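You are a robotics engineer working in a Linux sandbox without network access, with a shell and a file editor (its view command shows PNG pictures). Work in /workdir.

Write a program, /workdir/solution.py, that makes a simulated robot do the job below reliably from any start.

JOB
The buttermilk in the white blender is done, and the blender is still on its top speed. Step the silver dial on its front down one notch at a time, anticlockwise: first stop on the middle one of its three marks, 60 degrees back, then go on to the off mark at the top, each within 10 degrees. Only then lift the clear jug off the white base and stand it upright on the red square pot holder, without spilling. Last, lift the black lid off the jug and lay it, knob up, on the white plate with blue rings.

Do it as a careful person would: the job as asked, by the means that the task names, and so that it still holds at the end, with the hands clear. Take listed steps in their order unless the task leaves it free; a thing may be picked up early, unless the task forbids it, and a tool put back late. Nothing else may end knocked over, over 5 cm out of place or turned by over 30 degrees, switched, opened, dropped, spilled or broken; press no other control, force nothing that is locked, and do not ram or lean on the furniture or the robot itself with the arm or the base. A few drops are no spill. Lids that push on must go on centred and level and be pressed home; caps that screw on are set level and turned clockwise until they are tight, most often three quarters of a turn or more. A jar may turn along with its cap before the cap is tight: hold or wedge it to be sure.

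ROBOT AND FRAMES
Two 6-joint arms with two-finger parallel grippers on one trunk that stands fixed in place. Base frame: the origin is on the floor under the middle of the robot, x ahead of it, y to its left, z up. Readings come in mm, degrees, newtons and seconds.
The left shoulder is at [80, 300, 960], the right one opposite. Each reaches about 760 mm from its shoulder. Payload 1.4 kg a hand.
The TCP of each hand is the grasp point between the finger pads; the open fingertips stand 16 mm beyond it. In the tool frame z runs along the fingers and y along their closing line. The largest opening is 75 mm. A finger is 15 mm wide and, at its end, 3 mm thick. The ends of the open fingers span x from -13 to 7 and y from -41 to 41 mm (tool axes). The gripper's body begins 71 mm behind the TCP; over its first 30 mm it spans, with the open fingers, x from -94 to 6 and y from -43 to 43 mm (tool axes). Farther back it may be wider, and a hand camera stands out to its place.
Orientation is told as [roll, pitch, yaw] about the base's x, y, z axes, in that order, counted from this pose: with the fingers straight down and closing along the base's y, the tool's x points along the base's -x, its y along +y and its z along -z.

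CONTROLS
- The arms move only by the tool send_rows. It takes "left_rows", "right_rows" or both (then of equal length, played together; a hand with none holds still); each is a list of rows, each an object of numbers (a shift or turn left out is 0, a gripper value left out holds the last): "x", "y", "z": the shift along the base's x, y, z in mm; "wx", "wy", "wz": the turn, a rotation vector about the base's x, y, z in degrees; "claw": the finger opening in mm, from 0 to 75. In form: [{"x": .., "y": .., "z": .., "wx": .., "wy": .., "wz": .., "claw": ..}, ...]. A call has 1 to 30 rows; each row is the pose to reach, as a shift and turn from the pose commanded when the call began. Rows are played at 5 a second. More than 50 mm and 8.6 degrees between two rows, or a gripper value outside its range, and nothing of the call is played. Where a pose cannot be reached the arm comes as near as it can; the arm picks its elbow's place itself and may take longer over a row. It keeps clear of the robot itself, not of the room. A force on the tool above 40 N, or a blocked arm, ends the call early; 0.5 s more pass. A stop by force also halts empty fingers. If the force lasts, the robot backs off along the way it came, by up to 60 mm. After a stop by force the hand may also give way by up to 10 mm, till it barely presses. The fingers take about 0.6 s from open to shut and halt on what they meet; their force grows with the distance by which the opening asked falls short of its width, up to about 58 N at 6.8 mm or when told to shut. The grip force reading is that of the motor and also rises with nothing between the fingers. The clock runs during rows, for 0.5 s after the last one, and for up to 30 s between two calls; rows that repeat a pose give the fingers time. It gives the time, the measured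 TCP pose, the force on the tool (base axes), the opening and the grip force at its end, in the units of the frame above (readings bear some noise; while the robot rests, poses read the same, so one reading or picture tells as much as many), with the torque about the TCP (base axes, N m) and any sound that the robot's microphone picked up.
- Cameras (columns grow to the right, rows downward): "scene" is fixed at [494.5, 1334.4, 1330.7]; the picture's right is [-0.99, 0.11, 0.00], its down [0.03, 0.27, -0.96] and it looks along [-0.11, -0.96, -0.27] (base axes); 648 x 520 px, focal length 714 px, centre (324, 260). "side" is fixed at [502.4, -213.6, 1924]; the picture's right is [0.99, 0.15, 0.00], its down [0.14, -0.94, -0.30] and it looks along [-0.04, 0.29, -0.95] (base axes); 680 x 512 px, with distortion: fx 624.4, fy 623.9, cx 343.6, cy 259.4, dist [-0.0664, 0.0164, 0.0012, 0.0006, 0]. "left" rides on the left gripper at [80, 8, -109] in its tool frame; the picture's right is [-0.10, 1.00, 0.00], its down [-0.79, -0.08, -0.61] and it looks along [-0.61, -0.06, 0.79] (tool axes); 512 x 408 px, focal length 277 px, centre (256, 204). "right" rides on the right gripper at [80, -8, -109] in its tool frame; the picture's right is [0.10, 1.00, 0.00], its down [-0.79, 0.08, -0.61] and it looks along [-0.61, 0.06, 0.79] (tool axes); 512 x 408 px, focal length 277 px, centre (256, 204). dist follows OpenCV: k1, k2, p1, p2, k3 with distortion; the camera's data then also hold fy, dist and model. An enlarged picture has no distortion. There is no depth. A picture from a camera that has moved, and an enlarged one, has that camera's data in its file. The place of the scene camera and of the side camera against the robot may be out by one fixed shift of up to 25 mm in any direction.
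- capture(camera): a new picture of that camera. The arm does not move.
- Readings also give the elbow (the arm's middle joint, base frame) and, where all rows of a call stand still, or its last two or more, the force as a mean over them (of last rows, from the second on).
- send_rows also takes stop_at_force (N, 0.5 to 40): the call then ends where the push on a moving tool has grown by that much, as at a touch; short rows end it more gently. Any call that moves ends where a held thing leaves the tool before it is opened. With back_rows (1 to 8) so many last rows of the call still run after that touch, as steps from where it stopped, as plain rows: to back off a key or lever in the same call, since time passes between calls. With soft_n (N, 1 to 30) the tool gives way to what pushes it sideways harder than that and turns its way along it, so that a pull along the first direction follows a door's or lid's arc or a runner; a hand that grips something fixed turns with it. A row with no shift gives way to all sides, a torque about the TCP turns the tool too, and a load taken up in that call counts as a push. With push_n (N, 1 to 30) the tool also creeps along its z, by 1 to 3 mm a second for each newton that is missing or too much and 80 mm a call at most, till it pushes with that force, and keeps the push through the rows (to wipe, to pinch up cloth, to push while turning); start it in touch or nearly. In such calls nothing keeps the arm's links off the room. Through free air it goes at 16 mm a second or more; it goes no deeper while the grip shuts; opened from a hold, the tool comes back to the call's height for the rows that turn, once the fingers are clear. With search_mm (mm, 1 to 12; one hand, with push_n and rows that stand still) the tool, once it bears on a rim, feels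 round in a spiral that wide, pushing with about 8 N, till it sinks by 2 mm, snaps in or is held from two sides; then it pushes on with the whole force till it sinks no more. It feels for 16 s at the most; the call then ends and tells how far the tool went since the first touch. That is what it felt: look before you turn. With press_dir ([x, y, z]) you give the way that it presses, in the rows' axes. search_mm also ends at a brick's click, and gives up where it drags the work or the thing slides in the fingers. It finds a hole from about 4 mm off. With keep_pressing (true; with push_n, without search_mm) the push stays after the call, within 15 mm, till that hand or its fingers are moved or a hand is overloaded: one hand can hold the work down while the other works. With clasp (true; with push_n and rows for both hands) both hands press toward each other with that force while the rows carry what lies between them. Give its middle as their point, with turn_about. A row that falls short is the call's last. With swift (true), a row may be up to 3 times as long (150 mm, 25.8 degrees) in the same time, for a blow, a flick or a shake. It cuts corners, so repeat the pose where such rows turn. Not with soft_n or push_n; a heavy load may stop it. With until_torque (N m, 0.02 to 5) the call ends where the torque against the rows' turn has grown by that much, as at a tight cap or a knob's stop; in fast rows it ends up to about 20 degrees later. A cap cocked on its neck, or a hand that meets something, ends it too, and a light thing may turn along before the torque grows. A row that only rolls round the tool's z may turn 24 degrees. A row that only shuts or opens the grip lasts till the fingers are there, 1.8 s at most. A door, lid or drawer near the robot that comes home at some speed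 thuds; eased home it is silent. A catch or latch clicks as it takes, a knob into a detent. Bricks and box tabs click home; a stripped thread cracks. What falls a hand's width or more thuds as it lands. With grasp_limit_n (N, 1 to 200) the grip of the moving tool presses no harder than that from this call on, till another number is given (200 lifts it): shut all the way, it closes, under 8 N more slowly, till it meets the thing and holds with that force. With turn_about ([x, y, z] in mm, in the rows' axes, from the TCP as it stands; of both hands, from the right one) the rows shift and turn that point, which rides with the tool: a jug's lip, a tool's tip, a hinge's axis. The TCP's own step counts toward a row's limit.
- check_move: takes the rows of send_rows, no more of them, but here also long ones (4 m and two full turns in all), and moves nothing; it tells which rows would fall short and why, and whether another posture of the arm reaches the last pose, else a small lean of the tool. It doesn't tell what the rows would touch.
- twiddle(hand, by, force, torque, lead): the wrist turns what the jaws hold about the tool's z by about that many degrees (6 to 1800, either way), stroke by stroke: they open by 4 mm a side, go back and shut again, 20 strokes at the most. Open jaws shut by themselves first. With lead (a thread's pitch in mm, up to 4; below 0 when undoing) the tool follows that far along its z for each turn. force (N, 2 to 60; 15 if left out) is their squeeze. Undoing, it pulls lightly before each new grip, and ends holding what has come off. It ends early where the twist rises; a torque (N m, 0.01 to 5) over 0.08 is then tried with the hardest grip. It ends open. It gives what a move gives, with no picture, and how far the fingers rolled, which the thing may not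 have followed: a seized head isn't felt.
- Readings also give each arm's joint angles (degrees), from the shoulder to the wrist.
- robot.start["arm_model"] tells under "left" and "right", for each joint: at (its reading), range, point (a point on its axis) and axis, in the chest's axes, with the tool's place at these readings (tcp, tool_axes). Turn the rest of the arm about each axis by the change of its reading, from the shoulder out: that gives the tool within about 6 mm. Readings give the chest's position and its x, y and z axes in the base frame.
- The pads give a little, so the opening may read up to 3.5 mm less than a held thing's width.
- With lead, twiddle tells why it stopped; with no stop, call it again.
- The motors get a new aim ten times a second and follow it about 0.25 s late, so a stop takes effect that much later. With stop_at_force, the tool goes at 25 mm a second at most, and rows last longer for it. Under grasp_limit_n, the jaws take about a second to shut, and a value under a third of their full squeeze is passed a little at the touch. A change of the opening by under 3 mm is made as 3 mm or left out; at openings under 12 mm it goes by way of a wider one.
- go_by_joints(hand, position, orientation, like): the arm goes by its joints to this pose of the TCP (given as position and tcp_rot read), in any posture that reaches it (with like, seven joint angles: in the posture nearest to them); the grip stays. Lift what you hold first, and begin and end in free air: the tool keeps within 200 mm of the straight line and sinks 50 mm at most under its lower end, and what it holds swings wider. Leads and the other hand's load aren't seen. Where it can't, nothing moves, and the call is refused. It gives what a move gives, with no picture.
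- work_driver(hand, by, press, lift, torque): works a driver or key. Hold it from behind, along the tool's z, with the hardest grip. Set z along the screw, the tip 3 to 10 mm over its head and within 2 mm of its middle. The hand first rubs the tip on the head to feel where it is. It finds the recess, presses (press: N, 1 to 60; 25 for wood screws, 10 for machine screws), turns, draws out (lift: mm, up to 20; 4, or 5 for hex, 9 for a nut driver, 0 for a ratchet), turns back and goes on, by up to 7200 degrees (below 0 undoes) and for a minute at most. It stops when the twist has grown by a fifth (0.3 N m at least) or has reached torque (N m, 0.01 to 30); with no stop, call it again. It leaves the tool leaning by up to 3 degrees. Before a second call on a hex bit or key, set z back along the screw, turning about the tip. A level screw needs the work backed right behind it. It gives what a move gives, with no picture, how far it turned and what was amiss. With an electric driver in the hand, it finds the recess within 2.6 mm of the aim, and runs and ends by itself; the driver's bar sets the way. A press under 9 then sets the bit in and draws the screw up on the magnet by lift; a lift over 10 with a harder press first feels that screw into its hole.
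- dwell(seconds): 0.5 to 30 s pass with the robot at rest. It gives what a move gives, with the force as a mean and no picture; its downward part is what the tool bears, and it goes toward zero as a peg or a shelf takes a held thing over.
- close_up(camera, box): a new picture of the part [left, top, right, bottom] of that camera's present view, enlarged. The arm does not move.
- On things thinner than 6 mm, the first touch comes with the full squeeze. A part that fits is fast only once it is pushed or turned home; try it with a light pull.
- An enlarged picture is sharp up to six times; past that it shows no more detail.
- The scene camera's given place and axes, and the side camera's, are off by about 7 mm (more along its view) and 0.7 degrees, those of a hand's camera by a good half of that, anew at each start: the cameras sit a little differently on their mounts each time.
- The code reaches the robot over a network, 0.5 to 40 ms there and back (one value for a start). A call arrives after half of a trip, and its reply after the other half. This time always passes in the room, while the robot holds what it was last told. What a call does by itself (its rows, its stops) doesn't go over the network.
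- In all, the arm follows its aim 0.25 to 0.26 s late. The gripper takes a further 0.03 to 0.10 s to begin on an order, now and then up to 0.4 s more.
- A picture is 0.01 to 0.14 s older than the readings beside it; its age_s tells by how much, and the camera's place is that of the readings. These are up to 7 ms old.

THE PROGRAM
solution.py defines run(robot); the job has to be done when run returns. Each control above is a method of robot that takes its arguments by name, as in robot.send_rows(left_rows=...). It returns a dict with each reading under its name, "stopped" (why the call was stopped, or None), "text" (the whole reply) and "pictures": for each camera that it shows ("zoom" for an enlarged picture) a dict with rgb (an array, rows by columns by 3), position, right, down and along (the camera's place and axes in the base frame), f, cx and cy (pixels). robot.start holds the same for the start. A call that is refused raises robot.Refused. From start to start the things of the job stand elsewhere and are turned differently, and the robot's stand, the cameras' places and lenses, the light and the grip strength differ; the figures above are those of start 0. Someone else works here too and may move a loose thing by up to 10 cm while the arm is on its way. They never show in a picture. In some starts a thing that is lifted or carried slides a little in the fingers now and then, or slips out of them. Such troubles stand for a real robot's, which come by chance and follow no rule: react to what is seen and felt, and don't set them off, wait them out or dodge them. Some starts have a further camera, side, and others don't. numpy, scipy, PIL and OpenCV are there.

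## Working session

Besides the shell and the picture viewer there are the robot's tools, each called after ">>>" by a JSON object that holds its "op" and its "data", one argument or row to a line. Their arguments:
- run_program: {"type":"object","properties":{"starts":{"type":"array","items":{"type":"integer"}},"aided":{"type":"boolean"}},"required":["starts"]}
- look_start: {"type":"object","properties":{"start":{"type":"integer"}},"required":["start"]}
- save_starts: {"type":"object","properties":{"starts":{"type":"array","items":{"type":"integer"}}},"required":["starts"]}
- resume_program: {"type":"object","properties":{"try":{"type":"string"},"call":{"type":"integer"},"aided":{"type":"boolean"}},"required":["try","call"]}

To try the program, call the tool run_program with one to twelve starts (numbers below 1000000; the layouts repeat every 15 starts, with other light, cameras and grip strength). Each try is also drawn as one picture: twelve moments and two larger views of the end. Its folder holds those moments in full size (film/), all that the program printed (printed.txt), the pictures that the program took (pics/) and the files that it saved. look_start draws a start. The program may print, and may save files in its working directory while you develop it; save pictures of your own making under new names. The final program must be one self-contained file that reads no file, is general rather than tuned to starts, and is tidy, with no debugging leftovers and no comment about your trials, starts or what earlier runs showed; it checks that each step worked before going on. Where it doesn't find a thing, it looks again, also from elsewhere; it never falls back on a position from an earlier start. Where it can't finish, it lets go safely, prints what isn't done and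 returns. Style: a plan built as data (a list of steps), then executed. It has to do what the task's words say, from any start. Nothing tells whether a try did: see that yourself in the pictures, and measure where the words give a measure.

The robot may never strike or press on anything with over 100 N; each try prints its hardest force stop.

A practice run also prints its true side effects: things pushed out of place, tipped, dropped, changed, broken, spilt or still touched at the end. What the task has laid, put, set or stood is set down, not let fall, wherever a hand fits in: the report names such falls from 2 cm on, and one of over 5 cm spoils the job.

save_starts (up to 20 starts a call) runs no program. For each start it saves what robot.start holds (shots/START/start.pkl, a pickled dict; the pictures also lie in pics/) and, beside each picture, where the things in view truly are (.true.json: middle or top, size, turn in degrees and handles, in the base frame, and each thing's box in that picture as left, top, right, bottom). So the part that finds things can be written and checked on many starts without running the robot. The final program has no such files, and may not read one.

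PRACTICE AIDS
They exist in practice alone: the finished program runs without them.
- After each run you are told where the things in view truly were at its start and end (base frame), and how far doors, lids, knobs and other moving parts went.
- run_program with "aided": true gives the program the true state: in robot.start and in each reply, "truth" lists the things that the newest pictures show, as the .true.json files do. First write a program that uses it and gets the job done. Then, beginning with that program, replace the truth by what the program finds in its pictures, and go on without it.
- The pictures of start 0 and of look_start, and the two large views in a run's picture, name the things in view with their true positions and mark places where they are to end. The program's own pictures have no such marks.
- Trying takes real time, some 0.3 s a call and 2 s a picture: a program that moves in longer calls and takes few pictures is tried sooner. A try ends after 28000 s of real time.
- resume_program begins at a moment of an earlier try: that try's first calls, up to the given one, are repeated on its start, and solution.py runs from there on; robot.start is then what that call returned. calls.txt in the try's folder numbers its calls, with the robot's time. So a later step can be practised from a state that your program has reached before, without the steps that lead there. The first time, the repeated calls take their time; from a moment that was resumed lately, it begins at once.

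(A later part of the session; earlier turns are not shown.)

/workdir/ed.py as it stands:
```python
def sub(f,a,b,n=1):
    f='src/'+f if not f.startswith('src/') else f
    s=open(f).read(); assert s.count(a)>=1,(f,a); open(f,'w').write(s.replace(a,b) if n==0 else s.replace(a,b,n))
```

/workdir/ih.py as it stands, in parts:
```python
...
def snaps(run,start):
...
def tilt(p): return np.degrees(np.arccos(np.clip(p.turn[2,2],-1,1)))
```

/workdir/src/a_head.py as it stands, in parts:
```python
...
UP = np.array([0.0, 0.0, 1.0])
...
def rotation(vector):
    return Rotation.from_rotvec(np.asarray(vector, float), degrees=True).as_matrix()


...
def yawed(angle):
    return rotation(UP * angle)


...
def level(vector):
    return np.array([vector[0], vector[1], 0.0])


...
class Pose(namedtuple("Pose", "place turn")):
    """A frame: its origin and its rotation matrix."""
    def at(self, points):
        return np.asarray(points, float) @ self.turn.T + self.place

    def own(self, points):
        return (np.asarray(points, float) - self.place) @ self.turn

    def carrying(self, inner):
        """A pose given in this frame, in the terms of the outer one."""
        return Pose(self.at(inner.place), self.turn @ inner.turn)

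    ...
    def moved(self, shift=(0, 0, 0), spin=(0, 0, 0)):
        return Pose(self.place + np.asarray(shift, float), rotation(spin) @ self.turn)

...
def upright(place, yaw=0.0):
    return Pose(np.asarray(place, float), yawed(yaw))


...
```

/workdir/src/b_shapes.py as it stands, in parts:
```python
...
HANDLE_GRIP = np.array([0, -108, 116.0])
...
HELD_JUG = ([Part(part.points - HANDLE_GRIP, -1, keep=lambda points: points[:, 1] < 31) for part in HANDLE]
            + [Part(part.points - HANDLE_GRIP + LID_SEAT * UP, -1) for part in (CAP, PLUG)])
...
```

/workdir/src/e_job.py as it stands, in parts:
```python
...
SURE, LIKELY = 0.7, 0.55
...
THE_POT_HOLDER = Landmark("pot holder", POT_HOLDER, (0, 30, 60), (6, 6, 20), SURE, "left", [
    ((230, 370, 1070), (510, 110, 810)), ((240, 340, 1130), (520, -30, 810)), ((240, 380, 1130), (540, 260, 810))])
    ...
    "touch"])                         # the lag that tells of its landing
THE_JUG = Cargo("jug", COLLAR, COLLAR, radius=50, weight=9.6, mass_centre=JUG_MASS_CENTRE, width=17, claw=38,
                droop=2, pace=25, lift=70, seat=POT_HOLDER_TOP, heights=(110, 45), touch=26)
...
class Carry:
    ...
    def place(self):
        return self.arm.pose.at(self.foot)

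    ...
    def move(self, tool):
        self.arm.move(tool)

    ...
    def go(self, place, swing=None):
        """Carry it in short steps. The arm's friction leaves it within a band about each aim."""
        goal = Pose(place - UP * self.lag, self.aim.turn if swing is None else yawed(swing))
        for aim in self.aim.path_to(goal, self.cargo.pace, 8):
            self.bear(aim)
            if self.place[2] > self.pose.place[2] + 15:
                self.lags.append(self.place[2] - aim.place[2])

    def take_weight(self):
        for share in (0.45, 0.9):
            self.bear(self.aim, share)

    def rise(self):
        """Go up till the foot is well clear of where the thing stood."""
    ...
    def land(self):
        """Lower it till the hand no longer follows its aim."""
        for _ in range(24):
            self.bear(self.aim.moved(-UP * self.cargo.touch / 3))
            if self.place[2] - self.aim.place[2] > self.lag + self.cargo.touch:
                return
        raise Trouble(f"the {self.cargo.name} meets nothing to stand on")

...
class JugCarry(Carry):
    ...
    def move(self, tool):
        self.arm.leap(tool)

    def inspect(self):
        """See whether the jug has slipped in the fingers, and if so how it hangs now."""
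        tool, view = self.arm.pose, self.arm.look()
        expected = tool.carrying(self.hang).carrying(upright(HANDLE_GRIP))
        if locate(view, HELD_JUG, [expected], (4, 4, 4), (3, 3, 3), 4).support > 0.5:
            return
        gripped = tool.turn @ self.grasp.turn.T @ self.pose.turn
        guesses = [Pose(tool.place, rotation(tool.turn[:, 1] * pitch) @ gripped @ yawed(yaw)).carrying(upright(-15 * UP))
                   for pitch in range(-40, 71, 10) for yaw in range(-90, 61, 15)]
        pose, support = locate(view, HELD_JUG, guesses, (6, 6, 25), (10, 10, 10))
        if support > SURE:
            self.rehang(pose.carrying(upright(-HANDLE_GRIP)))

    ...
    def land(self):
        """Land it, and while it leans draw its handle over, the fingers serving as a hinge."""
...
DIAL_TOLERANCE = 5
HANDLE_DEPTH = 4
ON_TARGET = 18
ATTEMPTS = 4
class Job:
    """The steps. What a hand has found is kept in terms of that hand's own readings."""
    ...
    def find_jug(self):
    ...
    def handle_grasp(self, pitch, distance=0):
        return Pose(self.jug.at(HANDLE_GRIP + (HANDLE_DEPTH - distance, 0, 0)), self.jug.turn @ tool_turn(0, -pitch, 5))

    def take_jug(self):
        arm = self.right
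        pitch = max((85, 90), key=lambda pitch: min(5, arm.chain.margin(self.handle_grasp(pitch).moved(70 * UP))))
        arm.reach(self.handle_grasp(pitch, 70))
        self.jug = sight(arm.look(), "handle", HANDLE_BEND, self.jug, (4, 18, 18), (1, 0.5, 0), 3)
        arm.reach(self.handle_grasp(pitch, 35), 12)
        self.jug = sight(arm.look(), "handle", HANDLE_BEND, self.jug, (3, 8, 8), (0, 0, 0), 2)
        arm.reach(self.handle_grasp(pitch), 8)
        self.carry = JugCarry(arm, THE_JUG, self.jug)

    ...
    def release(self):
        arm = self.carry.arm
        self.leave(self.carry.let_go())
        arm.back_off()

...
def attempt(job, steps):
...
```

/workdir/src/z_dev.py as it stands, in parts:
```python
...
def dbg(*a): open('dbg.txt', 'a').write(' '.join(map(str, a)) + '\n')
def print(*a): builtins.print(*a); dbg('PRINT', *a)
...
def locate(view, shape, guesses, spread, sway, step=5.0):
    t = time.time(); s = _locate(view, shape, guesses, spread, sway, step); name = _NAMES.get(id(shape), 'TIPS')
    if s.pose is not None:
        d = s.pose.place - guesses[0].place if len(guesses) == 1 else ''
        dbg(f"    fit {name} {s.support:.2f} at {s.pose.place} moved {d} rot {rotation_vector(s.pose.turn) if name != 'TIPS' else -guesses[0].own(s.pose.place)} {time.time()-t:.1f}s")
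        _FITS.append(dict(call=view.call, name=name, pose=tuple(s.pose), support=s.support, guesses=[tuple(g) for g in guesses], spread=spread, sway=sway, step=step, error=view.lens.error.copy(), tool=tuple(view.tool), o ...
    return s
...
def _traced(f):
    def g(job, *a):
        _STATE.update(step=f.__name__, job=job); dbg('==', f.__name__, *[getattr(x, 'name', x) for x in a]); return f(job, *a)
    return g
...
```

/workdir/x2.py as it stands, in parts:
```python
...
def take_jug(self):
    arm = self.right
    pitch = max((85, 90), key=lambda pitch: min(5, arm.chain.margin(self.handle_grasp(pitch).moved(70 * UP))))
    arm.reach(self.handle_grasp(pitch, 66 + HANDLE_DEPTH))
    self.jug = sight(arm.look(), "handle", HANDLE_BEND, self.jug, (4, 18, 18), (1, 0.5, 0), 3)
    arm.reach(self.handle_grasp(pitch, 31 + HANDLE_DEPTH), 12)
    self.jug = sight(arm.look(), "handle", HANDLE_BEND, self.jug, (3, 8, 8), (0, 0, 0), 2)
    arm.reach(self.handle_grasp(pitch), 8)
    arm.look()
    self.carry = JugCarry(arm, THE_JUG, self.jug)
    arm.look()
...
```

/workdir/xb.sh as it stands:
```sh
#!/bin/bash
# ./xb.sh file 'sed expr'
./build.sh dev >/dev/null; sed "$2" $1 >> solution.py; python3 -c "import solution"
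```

```bash
cd /workdir && for s in 40 47; do python3 jl.py 029 $s | grep -o " w=.* g=[0-9.]*" | tr -d '\n'; echo; python3 jl.py 029 $s | grep -o "lean.*|" | tr '\n' ' '; echo; done
```

```text
 w=17.3 g=52.4 w=17.3 g=52.2 w=17.3 g=51.9 w=17.3 g=51.8 w=17.3 g=51.9 w=17.3 g=51.9 w=17.3 g=51.9 w=17.3 g=52.1 w=17.3 g=52.2 w=17.1 g=52.4 w=17.1 g=52.3 w=17.1 g=51.6 w=17.1 g=51.8 w=17.1 g=52.4 w=17.1 g=52.0 w=17.1 g=52.4 w=17.1 g=52.1 w=17.1 g=51.9 w=17.1 g=52.2 w=17.1 g=52.1 w=17.1 g=51.8 w=17.1 g=52.1
lean [1. 1.] |2| lean [0. 2.] |2| lean [ 2. -0.] |2| lean [ 2. -2.] |3| lean [ 2. -3.] |4| lean [ 3. -3.] |4| 
 w=17.1 g=53.8 w=17.1 g=54.6 w=17.1 g=53.9 w=17.1 g=53.6 w=17.1 g=54.2 w=17.1 g=54.3 w=17.1 g=54.1 w=17.1 g=54.1 w=17.1 g=53.8 w=17.1 g=53.7 w=17.1 g=54.0 w=17.1 g=53.7 w=17.1 g=54.1 w=17.1 g=54.2 w=17.1 g=54.0 w=17.1 g=53.6 w=17.1 g=53.8 w=17.1 g=54.1 w=17.5 g=53.7 w=17.5 g=53.8 w=17.5 g=54.3 w=17.5 g=54.1 w=17.5 g=54.4
lean [2. 0.] |2| lean [ 1. -1.] |2| lean [ 2. -1.] |3| lean [ 2. -3.] |3| lean [ 3. -4.] |5| lean [ 3. -5.] |5| 
```

```bash
cd /workdir && python3 - <<'P'
from ed import sub
sub('e_job.py','HANDLE_DEPTH = 4\n','HANDLE_DEPTH = 25  # how far behind the TCP the handle is held, where the fingers are broad\n')
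sub('e_job.py','self.handle_grasp(pitch, 70))','self.handle_grasp(pitch, 66 + HANDLE_DEPTH))')
sub('e_job.py','self.handle_grasp(pitch, 35), 12)','self.handle_grasp(pitch, 31 + HANDLE_DEPTH), 12)')
sub('e_job.py','width=17,','width=16,')
sub('e_job.py','''        if locate(view, HELD_JUG, [expected], (4, 4, 4), (3, 3, 3), 4).support > 0.5:
            return
''','''        unchanged = locate(view, HELD_JUG, [expected], (4, 4, 4), (3, 3, 3), 4).support
''')
sub('e_job.py','''        guesses = [Pose(tool.place, rotation(tool.turn[:, 1] * pitch) @ gripped @ yawed(yaw)).carrying(upright(-15 * UP))
                   for pitch in range(-40, 71, 10) for yaw in range(-90, 61, 15)]
        pose, support = locate(view, HELD_JUG, guesses, (6, 6, 25), (10, 10, 10))
        if support > SURE:
''','''        guesses = [Pose(tool.at((0, 0, -10)), rotation(tool.turn[:, 1] * pitch) @ gripped).carrying(upright(-15 * UP, yaw))
                   for pitch in range(-40, 71, 10) for yaw in range(-90, 61, 15)]
        pose, support = locate(view, HELD_JUG, guesses, (15, 15, 25), (10, 10, 10))
        if support > max(SURE, unchanged + 0.25):
''')
P
cat > x3.py <<'P'


# ---- experiment: repeated lifts
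def cycles(job):
    for i in range(CYCLES_):
        Job.find_jug(job); Job.take_jug(job); dbg('== lift')
        c = job.carry; c.take_weight(); c.rise()
        if c.tilt.any() or i == CYCLES_ - 1: return
        c.go(level(c.pose.place) + UP * (c.pose.place[2] + 30)); c.land(); job.release()
        job.right.move(job.right.aim.moved(-40 * job.right.aim.turn[:, 2]))
PLAN = [('x', [(_traced(s[0]), *s[1:]) for s in [(Job.rest, 'left', 'right'), (Job.find_blender,), (Job.watch_over, THE_POT_HOLDER), (Job.relate_to_blender,), (cycles,),
        (Job.carry_over,), (Job.set_down,), (Job.release,), (Job.check_placed, THE_JUG)]])]
def accomplish(job, steps): return attempt(job, steps)
P
./xb.sh x3.py 's/CYCLES_/4/'; cat > t4.py <<'P'
from ih import *
import time
for run,s in (('025',41),('025',43),('025',46),('028',23),('028',43)):
    for v in snaps(run,s)[1:]:
        if run=='028' and v.call not in (38,46,35,50,55): continue
        tool=v.tool; t=time.time(); gripped=tool.turn@v.hang.turn
        e=tool.carrying(v.hang).carrying(upright(HANDLE_GRIP))
        u=locate(v,HELD_JUG,[e],(4,4,4),(3,3,3),4).support
        G=[Pose(tool.at((0,0,-10)),rotation(tool.turn[:,1]*p)@gripped).carrying(upright(-15*UP,y)) for p in range(-40,71,10) for y in range(-90,61,15)]
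        f=locate(v,HELD_JUG,G,(15,15,25),(10,10,10))
        print(run,s,v.call,f'{u:.2f} {f.support:.2f} tilt {tilt(f.pose):.0f} true {tilt(v.true):.0f}',np.round(f.pose.own(tool.place)),f'{time.time()-t:.0f}s')
        if v.call>110: break
P
OMP_NUM_THREADS=1 python3 t4.py
```

```text
025 41 81 0.28 0.93 tilt 34 true 29 [ 1. -1. -8.] 3s
025 41 90 0.24 0.92 tilt 24 true 30 [ 3.  2. 21.] 3s
025 41 104 0.23 0.92 tilt 22 true 27 [ 3.  2. 21.] 3s
025 41 115 0.21 0.93 tilt 25 true 31 [ 2.  3. 21.] 3s
025 43 88 0.21 0.85 tilt 26 true 37 [11. -8. 27.] 3s
025 43 97 0.16 0.94 tilt 53 true 57 [ 2.  6. 17.] 3s
025 43 109 0.18 0.79 tilt 53 true 57 [ 2.  6. 21.] 3s
025 43 128 0.20 0.73 tilt 61 true 65 [ 2.  6. 21.] 3s
025 46 81 0.72 0.72 tilt 10 true 9 [20. -1. 11.] 3s
025 46 90 0.67 0.68 tilt 8 true 7 [  5. -10.   5.] 2s
025 46 104 0.67 0.70 tilt 7 true 5 [14. -0.  5.] 3s
025 46 113 0.69 0.70 tilt 8 true 3 [15. -0.  5.] 3s
028 23 38 0.56 0.67 tilt 1 true 2 [-11.  -2. -19.] 2s
028 23 46 0.55 0.65 tilt 1 true 2 [-12.  -2. -20.] 2s
028 23 50 0.56 0.63 tilt 1 true 1 [-12.  -2. -20.] 2s
028 23 55 0.05 0.31 tilt 42 true 115 [  7. -17.  38.] 2s
028 43 35 0.60 0.66 tilt 13 true 2 [-2. -9. -4.] 2s
028 43 50 0.59 0.68 tilt 12 true 1 [-11.  -4.  -9.] 2s
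028 43 55 0.13 0.74 tilt 60 true 57 [ -6. -10.   1.] 2s
```

>>> {"op": "run_program", "data": {
  "starts": [23,41,43],
  "aided": true
}}

```text
start 23: the program ran to its end; ended at 173 s after 167 calls; force stops 0; side effects: pot holder was pushed out of place; mixer jug is still touched; picture: runs/030_start23/film.png
truly, at the start (base frame, mm): mixer grinder speed dial middle [577.0, -10.0, 885.0], turned to 120.0 degrees (shut 0.0, open 120.0); blender jug middle [670.0, -35.0, 1053.0], turned -90.0 degrees; pot holder middle [480.0, 150.0, 806.0], turned -90.0 degrees; blender lid middle [670.0, -10.0, 1162.0], turned -90.0 degrees; dinner plate middle [300.0, 396.0, 812.0], turned 1.0 degrees; tongs middle [515.0, 475.0, 815.0], turned -87.0 degrees; chilli middle [450.0, -50.0, 810.0], turned -80.0 degrees; chilli middle [485.0, -50.0, 810.0], turned -88.0 degrees; dish cloth middle [303.0, 47.0, 801.0], its own corners [[224.0, 132.0, 801.0], [219.0, -27.0, 801.0], [378.0, -34.0, 801.0], [383.0, 125.0, 801.0]], 100% lying open; top right drawers drawer middle [441.0, 100.0, 688.0], slid to 0.0 (shut 0.0, open 475.0); chilli middle [520.0, -50.0, 810.0], turned -96.0 degrees; cinnamon jar middle [685.0, 355.0, 923.0], turned 180.0 degrees; lid middle [685.0, 355.0, 957.0], turned 180.0 degrees; oil spoon middle [565.0, 550.0, 807.0], turned 82.0 degrees; paprika jar middle [690.0, 355.0, 1045.0], turned 180.0 degrees; kitchen scale tare button middle [694.0, 140.0, 819.0], slid to -0.0 (shut 0.0, open 2.0)
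truly, at the end (base frame, mm): mixer grinder speed dial middle [577.0, -10.0, 885.0], turned to 120.0 degrees (shut 0.0, open 120.0); blender jug middle [413.0, 112.0, 914.0], turned -70.0 degrees; pot holder middle [394.0, 122.0, 807.0], turned -109.0 degrees; blender lid middle [405.0, 140.0, 1023.0], turned -73.0 degrees; dinner plate middle [300.0, 396.0, 812.0], turned 1.0 degrees; chilli middle [450.0, -50.0, 810.0], turned -80.0 degrees; chilli middle [485.0, -50.0, 810.0], turned -88.0 degrees; chilli middle [520.0, -50.0, 810.0], turned -96.0 degrees; dish cloth middle [281.0, 66.0, 801.0], its own corners [[216.0, 162.0, 801.0], [188.0, 5.0, 800.0], [344.0, -25.0, 801.0], [370.0, 125.0, 800.0]], 100% lying open; mixer grinder drive middle [670.0, -10.0, 946.0], turned to 139065.5 degrees (shut 0.0, open 180.0); mixer grinder middle [670.0, -10.0, 875.0], turned -90.0 degrees; top right drawers drawer middle [441.0, 100.0, 688.0], slid to 0.0 (shut 0.0, open 475.0); kitchen scale tare button middle [694.0, 140.0, 819.0], slid to -0.0 (shut 0.0, open 2.0); tongs middle [515.0, 475.0, 815.0], turned -87.0 degrees; second right drawers drawer middle [441.0, 100.0, 566.0], slid to 0.0 (shut 0.0, open 475.0); lid middle [685.0, 355.0, 957.0], turned 180.0 degrees
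truly, parts that move: mixer grinder speed dial turns from 0 (shut) to 120 (open) degrees: 120 at the start, 120 to 120 on the way, 120 at the end; top right drawers drawer slides from 0 (shut) to 475 (open) mm: 0 at the start, 0 to 0 on the way, 0 at the end; kitchen scale tare button slides from 0 (shut) to 2 (open) mm: -0 at the start, -0 to -0 on the way, -0 at the end; mixer grinder drive turns from 0 (shut) to 180 (open) degrees: 139066 at the start, 139066 to 139066 on the way, 139066 at the end; second right drawers drawer slides from 0 (shut) to 475 (open) mm: 0 at the start, 0 to 0 on the way, 0 at the end
Looking again: the pot holder has been moved.
Trouble: the jug is not squarely on the pot holder.
Not done: x.

start 41: the program ran to its end; ended at 206 s after 221 calls; force stops 0; side effects: none; picture: runs/030_start41/film.png
truly, at the start (base frame, mm): mixer grinder speed dial middle [577.0, -60.0, 885.0], turned to 120.0 degrees (shut 0.0, open 120.0); blender jug middle [670.0, -85.0, 1053.0], turned -90.0 degrees; pot holder middle [480.0, 100.0, 806.0], turned -90.0 degrees; blender lid middle [670.0, -60.0, 1162.0], turned -90.0 degrees; dinner plate middle [334.0, 324.0, 812.0], turned 87.0 degrees; tongs middle [515.0, 425.0, 815.0], turned -87.0 degrees; chilli middle [450.0, -100.0, 810.0], turned -80.0 degrees; chilli middle [485.0, -100.0, 810.0], turned -88.0 degrees; chilli middle [520.0, -100.0, 810.0], turned -96.0 degrees; cinnamon jar middle [685.0, 305.0, 923.0], turned 180.0 degrees; oil spoon middle [565.0, 500.0, 807.0], turned 82.0 degrees; top right drawers drawer middle [441.0, 50.0, 688.0], slid to 0.0 (shut 0.0, open 475.0); dish cloth middle [303.0, -3.0, 801.0], its own corners [[224.0, 82.0, 801.0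], [219.0, -77.0, 801.0], [378.0, -84.0, 801.0], [383.0, 75.0, 801.0]], 100% lying open; paprika jar middle [690.0, 305.0, 1045.0], turned 180.0 degrees; oil jar middle [722.0, 437.0, 874.0], turned -72.0 degrees; lid middle [722.0, 437.0, 940.0], turned -72.0 degrees
truly, at the end (base frame, mm): mixer grinder speed dial middle [577.0, -60.0, 885.0], turned to 120.0 degrees (shut 0.0, open 120.0); blender jug middle [477.0, 88.0, 913.0], turned -67.0 degrees; pot holder middle [484.0, 104.0, 806.0], turned -90.0 degrees; blender lid middle [465.0, 117.0, 1022.0], turned -66.0 degrees; dinner plate middle [334.0, 324.0, 812.0], turned 87.0 degrees; chilli middle [485.0, -100.0, 810.0], turned -88.0 degrees; chilli middle [450.0, -100.0, 810.0], turned -80.0 degrees; chilli middle [520.0, -100.0, 810.0], turned -96.0 degrees; dish cloth middle [303.0, -3.0, 801.0], its own corners [[224.0, 82.0, 801.0], [219.0, -77.0, 801.0], [378.0, -84.0, 801.0], [383.0, 75.0, 801.0]], 100% lying open; mixer grinder middle [670.0, -60.0, 875.0], turned -90.0 degrees; top right drawers drawer middle [441.0, 50.0, 688.0], slid to 0.0 (shut 0.0, open 475.0); kitchen scale tare button middle [694.0, 90.0, 819.0], slid to -0.0 (shut 0.0, open 2.0); tongs middle [515.0, 425.0, 815.0], turned -87.0 degrees; kitchen scale middle [780.0, 145.0, 809.0], turned -90.0 degrees; second right drawers drawer middle [441.0, 50.0, 566.0], slid to 0.0 (shut 0.0, open 475.0); cinnamon jar middle [685.0, 305.0, 923.0], turned 180.0 degrees
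truly, parts that move: mixer grinder speed dial turns from 0 (shut) to 120 (open) degrees: 120 at the start, 120 to 120 on the way, 120 at the end; top right drawers drawer slides from 0 (shut) to 475 (open) mm: 0 at the start, 0 to 0 on the way, 0 at the end; kitchen scale tare button slides from 0 (shut) to 2 (open) mm: -0 at the start, -0 to -0 on the way, -0 at the end; mixer grinder drive turns from 0 (shut) to 180 (open) degrees: 241161 at the start, 241161 to 241161 on the way, 241161 at the end; second right drawers drawer slides from 0 (shut) to 475 (open) mm: 0 at the start, 0 to 0 on the way, 0 at the end
Done.

start 43: the program ran to its end; ended at 201 s after 213 calls; force stops 0; side effects: none; picture: runs/030_start43/film.png
truly, at the start (base frame, mm): mixer grinder speed dial middle [577.0, -60.0, 885.0], turned to 120.0 degrees (shut 0.0, open 120.0); blender jug middle [670.0, -85.0, 1053.0], turned -90.0 degrees; pot holder middle [480.0, 100.0, 806.0], turned -90.0 degrees; blender lid middle [670.0, -60.0, 1162.0], turned -90.0 degrees; dinner plate middle [318.0, 343.0, 812.0], turned 96.0 degrees; tongs middle [515.0, 425.0, 815.0], turned -87.0 degrees; chilli middle [450.0, -100.0, 810.0], turned -80.0 degrees; chilli middle [485.0, -100.0, 810.0], turned -88.0 degrees; chilli middle [520.0, -100.0, 810.0], turned -96.0 degrees; cinnamon jar middle [685.0, 305.0, 923.0], turned 180.0 degrees; oil spoon middle [565.0, 500.0, 807.0], turned 82.0 degrees; top right drawers drawer middle [441.0, 50.0, 688.0], slid to 0.0 (shut 0.0, open 475.0); dish cloth middle [303.0, -3.0, 801.0], its own corners [[224.0, 82.0, 801.0], [219.0, -77.0, 801.0], [378.0, -84.0, 801.0], [383.0, 75.0, 801.0]], 100% lying open; paprika jar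 middle [690.0, 305.0, 1045.0], turned 180.0 degrees; oil jar middle [722.0, 437.0, 874.0], turned -72.0 degrees; lid middle [722.0, 437.0, 940.0], turned -72.0 degrees
truly, at the end (base frame, mm): mixer grinder speed dial middle [577.0, -60.0, 885.0], turned to 120.0 degrees (shut 0.0, open 120.0); blender jug middle [494.0, 88.0, 913.0], turned -45.0 degrees; pot holder middle [484.0, 104.0, 806.0], turned -89.0 degrees; blender lid middle [472.0, 110.0, 1022.0], turned -45.0 degrees; dinner plate middle [318.0, 343.0, 812.0], turned 96.0 degrees; chilli middle [520.0, -100.0, 810.0], turned -96.0 degrees; chilli middle [485.0, -100.0, 810.0], turned -88.0 degrees; mixer grinder middle [670.0, -60.0, 875.0], turned -90.0 degrees; chilli middle [450.0, -100.0, 810.0], turned -80.0 degrees; kitchen scale tare button middle [694.0, 90.0, 819.0], slid to -0.0 (shut 0.0, open 2.0); dish cloth middle [303.0, -3.0, 801.0], its own corners [[224.0, 82.0, 801.0], [219.0, -77.0, 801.0], [378.0, -84.0, 801.0], [383.0, 75.0, 801.0]], 100% lying open; top right drawers drawer middle [441.0, 50.0, 688.0], slid to 0.0 (shut 0.0, open 475.0); kitchen scale middle [780.0, 145.0, 809.0], turned -90.0 degrees; cinnamon jar middle [685.0, 305.0, 923.0], turned 180.0 degrees; tongs middle [515.0, 425.0, 815.0], turned -87.0 degrees; mixer grinder cord middle [878.0, 18.0, 872.0]
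truly, parts that move: mixer grinder speed dial turns from 0 (shut) to 120 (open) degrees: 120 at the start, 120 to 120 on the way, 120 at the end; top right drawers drawer slides from 0 (shut) to 475 (open) mm: 0 at the start, 0 to 0 on the way, 0 at the end; kitchen scale tare button slides from 0 (shut) to 2 (open) mm: -0 at the start, -0 to -0 on the way, -0 at the end; mixer grinder drive turns from 0 (shut) to 180 (open) degrees: 227791 at the start, 227791 to 227791 on the way, 227791 at the end
Done.
```

```bash
cd /workdir && for s in 41 43; do python3 jl.py 030 $s | grep -o " w=[0-9.]* g=[0-9.]* foot" | awk '{print $1}' | uniq -c | tr -d '\n' | tr -s ' '; echo; python3 jl.py 030 $s | grep -o "|[0-9]*|" | tr -d '\n'; echo; done; python3 jl.py 030 23 | sed -E 's/ at \[[^]]*\]//; s/p=\[[^]]*\] //' | cut -c1-125
```

```text
 13 w=15.2 1 w=15.3 1 w=15.2 1 w=38.2 15 w=15.0 1 w=38.0 15 w=15.2 1 w=38.2 1 w=15.0 36 w=15.1 1 w=15.0 1 w=38.0
|2||1||1||1||1||1||2||2||2||2||0||3||2||2||2||0||0||3||1||1||1||1||1||1||1||1||1||3|
 15 w=15.7 1 w=37.6 10 w=15.4 5 w=15.2 1 w=38.2 14 w=15.4 1 w=38.2 35 w=15.2 2 w=15.0 1 w=38.1
|1||2||1||1||1||1||1||1||1||1||1||4||2||2||2||1||1||2||0||0||0||0||3||3||2||3|
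== lift
[33] w=14.6 g=55.4 foot=[675.2 -12.3 935.6] lag [1 1 3]
[34] w=14.6 g=55.1 foot=[677.1 -11.1 939.3] lag [3 2 6]
[35] w=14.6 g=55.3 foot=[671.7 -12.2 941.2] lag [ -2 1 -14]
[36] w=14.6 g=55.3 foot=[673.9 -11.5 964.6] lag [ -0 2. -14]
[37] w=33.1 g=10.1 foot=[674.4 -7.2 998. ] lag [-0 2 -7]
[39] pic right TRUE lean [-1. 23.] |23| foot [655. -26. 972.] yaw -20
 fit HELD_JUG 0.22
 fit HELD_JUG 0.86
 REHANG lean [-0 40 0. ] |40| place [590 -29 987] tcp in jug [ 31 -92 132] pivot [-90 -0 16]
== carry_over
[40] w=14.8 g=54.9 foot=[ 582.4 -34.3 1006.1] lag [-8 -2 -7]
[41] pic right TRUE lean [-3. 25.] |25| foot [646. -33. 987.] yaw -21
 fit HELD_JUG 0.89
 fit HELD_JUG 0.87
[42] w=14.8 g=55.1 foot=[ 569.1 -14.1 1002.5] lag [ -7 -2 -10]
[43] w=14.8 g=55.0 foot=[555. 3.8 993.6] lag [ -7 -3 -19]
[44] w=14.8 g=54.9 foot=[541. 24.4 991.5] lag [ -7 -3. -21]
[45] w=14.8 g=54.8 foot=[528.2 42.8 991.7] lag [ -5 -4 -21]
[46] w=14.8 g=55.1 foot=[513.2 63.1 991.8] lag [ -6 -3 -21]
[47] w=14.8 g=55.1 foot=[496.9 81.3 992. ] lag [ -8 -5 -20]
[48] w=14.8 g=54.7 foot=[482.4 100.6 996.8] lag [ -8 -5 -15]
[49] w=14.8 g=55.2 foot=[ 469. 119. 1006.9] lag [-7 -6 -5]
[50] w=14.8 g=54.8 foot=[ 455.1 138.6 1006.2] lag [-7 -7. -6]
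== set_down
[51] pic left TRUE lean [-11. 22.] |24| foot [511. 170. 987.] yaw -0
[52] w=14.8 g=55.2 foot=[454.6 140.2 978.2] lag [-8 -5 -9]
[53] w=14.8 g=55.2 foot=[453.2 138. 950. ] lag [ -9 -7 -13]
[54] w=14.8 g=54.8 foot=[454. 138.6 929.7] lag [ -8 -7. -10]
[55] w=14.8 g=54.6 foot=[454.5 139.4 912.4] lag [-8 -6 -3]
[57] pic right TRUE lean [-12. 22.] |25| foot [512. 168. 893.] yaw -1
 fit HELD_JUG 0.96
 fit HELD_JUG 0.96
[58] pic left TRUE lean [-12. 22.] |25| foot [512. 168. 893.] yaw -0
 fit COLLAR 0.48
[59] w=14.8 g=54.2 foot=[455.6 139.7 894.9] lag [-7 -5 1. ]
[60] w=14.8 g=54.6 foot=[455. 140.2 872.8] lag [-7 -5 0]
[61] w=14.8 g=55.1 foot=[454.8 139.7 849.9] lag [-7 -5 -0]
[63] pic right TRUE lean [-11. 21.] |24| foot [513. 169. 831.] yaw -1
 fit HELD_JUG 0.94
 fit HELD_JUG 0.96
[64] pic left TRUE lean [-11. 21.] |24| foot [513. 169. 831.] yaw -0
 fit COLLAR 0.50
[65] w=14.8 g=54.8 foot=[454.7 139.7 849.5] lag [-8. -5 -0]
[67] pic right TRUE lean [-11. 21.] |24| foot [513. 169. 830.] yaw -1
 fit HELD_JUG 0.94
 fit HELD_JUG 0.96
[68] pic left TRUE lean [-11. 22.] |25| foot [512. 169. 830.] yaw -1
 fit COLLAR 0.53
[69] w=14.8 g=55.3 foot=[454.3 139.5 848.6] lag [-8 -6 -1]
[71] pic right TRUE lean [-11. 22.] |25| foot [512. 169. 830.] yaw -1
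 fit HELD_JUG 0.96
 fit HELD_JUG 0.96
[72] pic left TRUE lean [-11. 22.] |24| foot [513. 169. 829.] yaw -1
 fit COLLAR 0.43
[73] w=14.8 g=55.7 foot=[454.2 139.6 848.2] lag [-8 -6. -2. ]
[75] pic right TRUE lean [-11. 22.] |24| foot [512. 169. 829.] yaw -1
 fit HELD_JUG 0.94
 fit HELD_JUG 0.93
[76] pic left TRUE lean [-11. 22.] |25| foot [512. 169. 829.] yaw -1
 fit COLLAR 0.49
[77] w=14.8 g=55.4 foot=[461.3 145.3 844.7] lag [-9 -6 -5]
[78] w=14.8 g=55.1 foot=[461.4 144.7 838.3] lag [-9 -6 -3]
[79] w=14.8 g=55.3 foot=[463.2 146.4 833.4] lag [-7 -5 0]
[80] w=14.8 g=55.6 foot=[463.6 148.5 827.2] lag [-7 -3. 2]
[81] w=14.8 g=55.1 foot=[464.2 146.7 818.1] lag [-6 -4 2]
[82] w=14.8 g=55.5 foot=[466.2 149.1 813.8] lag [-4 -2 6]
[83] w=14.8 g=54.8 foot=[469.8 152. 811.1] lag [-1 0 12]
[84] pic right TRUE lean [-9. 20.] |22| foot [528. 183. 798.] yaw -1
 fit HELD_JUG 0.96
 fit HELD_JUG 0.95
[85] w=14.8 g=55.0 foot=[467.1 151.4 807.6] lag [-2 -0 6]
[86] w=14.8 g=55.3 foot=[476.1 155.6 803. ] lag [6 3 1]
[87] w=14.8 g=55.3 foot=[475.6 157. 800.8] lag [ 5 5. -0]
[88] w=14.8 g=54.7 foot=[474.9 155.6 799.4] lag [ 5 3 -1]
[89] w=14.8 g=54.8 foot=[475.2 153.7 797.8] lag [ 5 1 -3]
[90] w=14.8 g=55.1 foot=[475.6 151.9 796.7] lag [ 5 -0 -4]
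[91] w=14.8 g=54.7 foot=[476.1 150.7 795. ] lag [ 6 -1 -6]
[92] w=14.8 g=55.1 foot=[476. 149.5 793.5] lag [ 6 -2 -7]
[93] w=14.8 g=55.1 foot=[475.2 147.6 791.9] lag [ 5 -4 -9]
[94] w=14.8 g=55.2 foot=[475. 146.9 790.2] lag [ 5 -5 -10]
[95] pic right TRUE lean [-8. 16.] |18| foot [470. 153. 798.] yaw -6
 fit HELD_JUG 0.14
 fit HELD_JUG 0.86
 REHANG lean [-7 17 0. ] |19| place [478 156 786] tcp in jug [ 16 -99 120] pivot [-40 -17 -20]
[96] w=14.8 g=55.3 foot=[481.6 154.9 784.5] lag [ 2 -1 7]
[97] w=14.8 g=55.7 foot=[488.8 159.8 789.3] lag [ 9 3 12]
[98] w=14.8 g=55.5 foot=[495.6 163.1 793.2] lag [16 6 16]
[99] w=14.8 g=54.6 foot=[498. 164. 799.] lag [19 7 22]
[100] w=14.8 g=54.5 foot=[500.2 165.9 805. ] lag [21 9 28]
[101] pic right TRUE lean [-3. 12.] |13| foot [452. 146. 798.] yaw -6
 fit HELD_JUG 0.35
 fit HELD_JUG 0.93
 REHANG lean [-3 13 0. ] |14| place [463 149 785] tcp in jug [ 16 -100. 119] pivot [-29 -6 -11]
[103] pic right TRUE lean [-3. 12.] |12| foot [454. 146. 798.] yaw -7
 fit HELD_JUG 0.94
 fit HELD_JUG 0.90
[104] pic left TRUE lean [-3. 12.] |13| foot [451. 146. 798.] yaw -6
 fit COLLAR 0.71
PRINT Looking again: the pot holder has been moved.
[105] w=14.8 g=55.3 foot=[452.3 150.8 792. ] lag [10 10 11]
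[106] w=14.8 g=55.1 foot=[441. 140. 796.8] lag [-1. -0 -7]
[107] w=14.8 g=55.4 foot=[439.6 139. 816.7] lag [ -2 -1 -11]
[108] w=14.8 g=55.1 foot=[440.2 139.7 841.6] lag [ -1 -1. -10. ]
[109] w=14.8 g=55.0 foot=[439.5 139.4 863.7] lag [ -2 -1 -11]
[110] w=14.8 g=55.0 foot=[439.4 139. 885.7] lag [ -2 -1 -13. ]
[111] w=14.8 g=54.9 foot=[440.9 140.4 910.9] lag [ -1. -0 -11]
[112] w=14.8 g=54.9 foot=[442.1 141.1 934.4] lag [ 0 0 -11]
[113] w=14.8 g=55.2 foot=[442.6 141.6 957.6] lag [ 0 0 -11]
[114] w=14.8 g=55.3 foot=[442.7 141.9 980.4] lag [ 0 1 -12]
[115] w=14.8 g=54.8 foot=[ 443.6 143. 1006. ] lag [ 1 2 -10]
[116] pic right TRUE lean [-7. 16.] |18| foot [ 431. 139. 1008.] yaw -4
 fit HELD_JUG 0.96
 fit HELD_JUG 0.95
[117] go_by_joints left w=75.0 g=0.0
[119] pic left TRUE lean [-7. 16.] |18| foot [ 432. 138. 1009.] yaw -5
 fit TIPS 0.96
[120] go_by_joints left w=75.0 g=0.1
[122] pic left TRUE lean [-7. 17.] |18| foot [ 430. 138. 1009.] yaw -5
[123] w=14.8 g=55.1 foot=[ 443.3 143. 1008. ] lag [ 1 2 -8. ]
[124] pic right TRUE lean [-7. 17.] |18| foot [ 430. 138. 1010.] yaw -4
 fit HELD_JUG 0.95
 fit HELD_JUG 0.95
[125] w=14.8 g=55.0 foot=[ 425.4 135.8 1013.8] lag [-0 5 -2]
[126] w=14.8 g=54.9 foot=[ 408.9 123.7 1008.1] lag [-1 3 -7]
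[127] w=14.8 g=54.6 foot=[ 393. 113.1 1010.3] lag [-1 3 -5]
[128] w=14.8 g=54.4 foot=[ 376. 102.7 1010.1] lag [-2 3. -5]
[129] pic left TRUE lean [-15. 11.] |19| foot [ 368. 98. 1010.] yaw 25
[130] w=14.8 g=55.0 foot=[374.1 101.4 987.8] lag [-4 1 -7]
[131] w=14.8 g=55.2 foot=[374.3 101.3 971.6] lag [-4 1 -3]
[132] w=15.0 g=54.6 foot=[374.1 101.4 955.7] lag [-4 1 1]
[133] w=14.8 g=55.6 foot=[374.5 102. 941.2] lag [-4 2 7]
[134] w=14.8 g=55.0 foot=[375. 101. 918.] lag [-3 1 4]
[136] pic right TRUE lean [-17. 11.] |20| foot [367. 88. 915.] yaw 23
 fit HELD_JUG 0.87
 fit HELD_JUG 0.84
[137] pic left TRUE lean [-17. 11.] |20| foot [367. 88. 915.] yaw 23
 fit COLLAR 0.83
[138] w=14.8 g=54.8 foot=[380. 107.2 904.1] lag [-3 -0 5]
[139] w=14.8 g=54.8 foot=[383.6 113.9 888.4] lag [-4. -1 4]
[140] w=14.8 g=55.0 foot=[386.5 119. 870.2] lag [-5 -3 1]
[142] pic right TRUE lean [-17. 12.] |21| foot [379. 105. 866.] yaw 24
 fit HELD_JUG 0.84
 fit HELD_JUG 0.84
[143] pic left TRUE lean [-17. 12.] |21| foot [379. 105. 866.] yaw 24
 fit COLLAR 0.84
[144] w=14.8 g=54.9 foot=[380.8 124.8 870.3] lag [-5 -2 -2]
[146] pic right TRUE lean [-17. 12.] |21| foot [372. 111. 866.] yaw 24
 fit HELD_JUG 0.88
 fit HELD_JUG 0.83
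[147] pic left TRUE lean [-17. 12.] |21| foot [372. 111. 866.] yaw 24
 fit COLLAR 0.91
[148] w=14.8 g=55.1 foot=[386.3 127.4 875.8] lag [-5 -1 3]
[149] w=14.8 g=55.1 foot=[387.8 128.4 870.5] lag [-3 -0 6]
[150] w=14.8 g=55.1 foot=[389.7 130.5 864.7] lag [-1 1 9]
[151] w=14.8 g=55.4 foot=[388.4 130.1 854.1] lag [-2 0 7]
[152] w=14.8 g=54.2 foot=[389.9 130.4 846.8] lag [-1 1 8]
[153] w=14.8 g=55.3 foot=[388.9 129.7 836.9] lag [-2 0 7]
[154] w=14.8 g=55.0 foot=[390.1 130.8 828.5] lag [-1 1 7]
[155] w=14.8 g=55.1 foot=[390.5 130.9 820.2] lag [-0 1 8]
[156] w=14.8 g=54.7 foot=[389.9 130.6 810.9] lag [-1 1 7]
[157] w=14.8 g=54.6 foot=[393.5 133.3 808.3] lag [ 2 4 13]
[158] w=14.8 g=54.7 foot=[397.2 137.3 806.7] lag [ 5 8 20]
[159] pic right TRUE lean [-15. 9.] |18| foot [388. 123. 806.] yaw 24
 fit HELD_JUG 0.83
 fit HELD_JUG 0.77
[161] pic right TRUE lean [-15. 9.] |18| foot [388. 123. 806.] yaw 24
 fit HELD_JUG 0.83
 fit HELD_JUG 0.78
[162] pic left TRUE lean [-15. 9.] |18| foot [388. 123. 806.] yaw 24
 fit COLLAR 0.92
== release
[163] w=14.8 g=55.3 foot=[396.5 138.4 806.5] lag [-0 1 -0]
[164] w=14.8 g=54.5 foot=[397.4 137.3 803.4] lag [ 0 -1 -3]
[165] rows right w=37.6 g=0.0 foot=[397. 131.9 796.3]
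[166] rows right w=37.8 g=0.1
== check_placed jug
[167] pic left TRUE lean [-2. 0.] |2| foot [404. 131. 808.] yaw 20
 fit COLLAR 0.92
PRINT Trouble: the jug is not squarely on the pot holder.
PRINT Not done: x.
```

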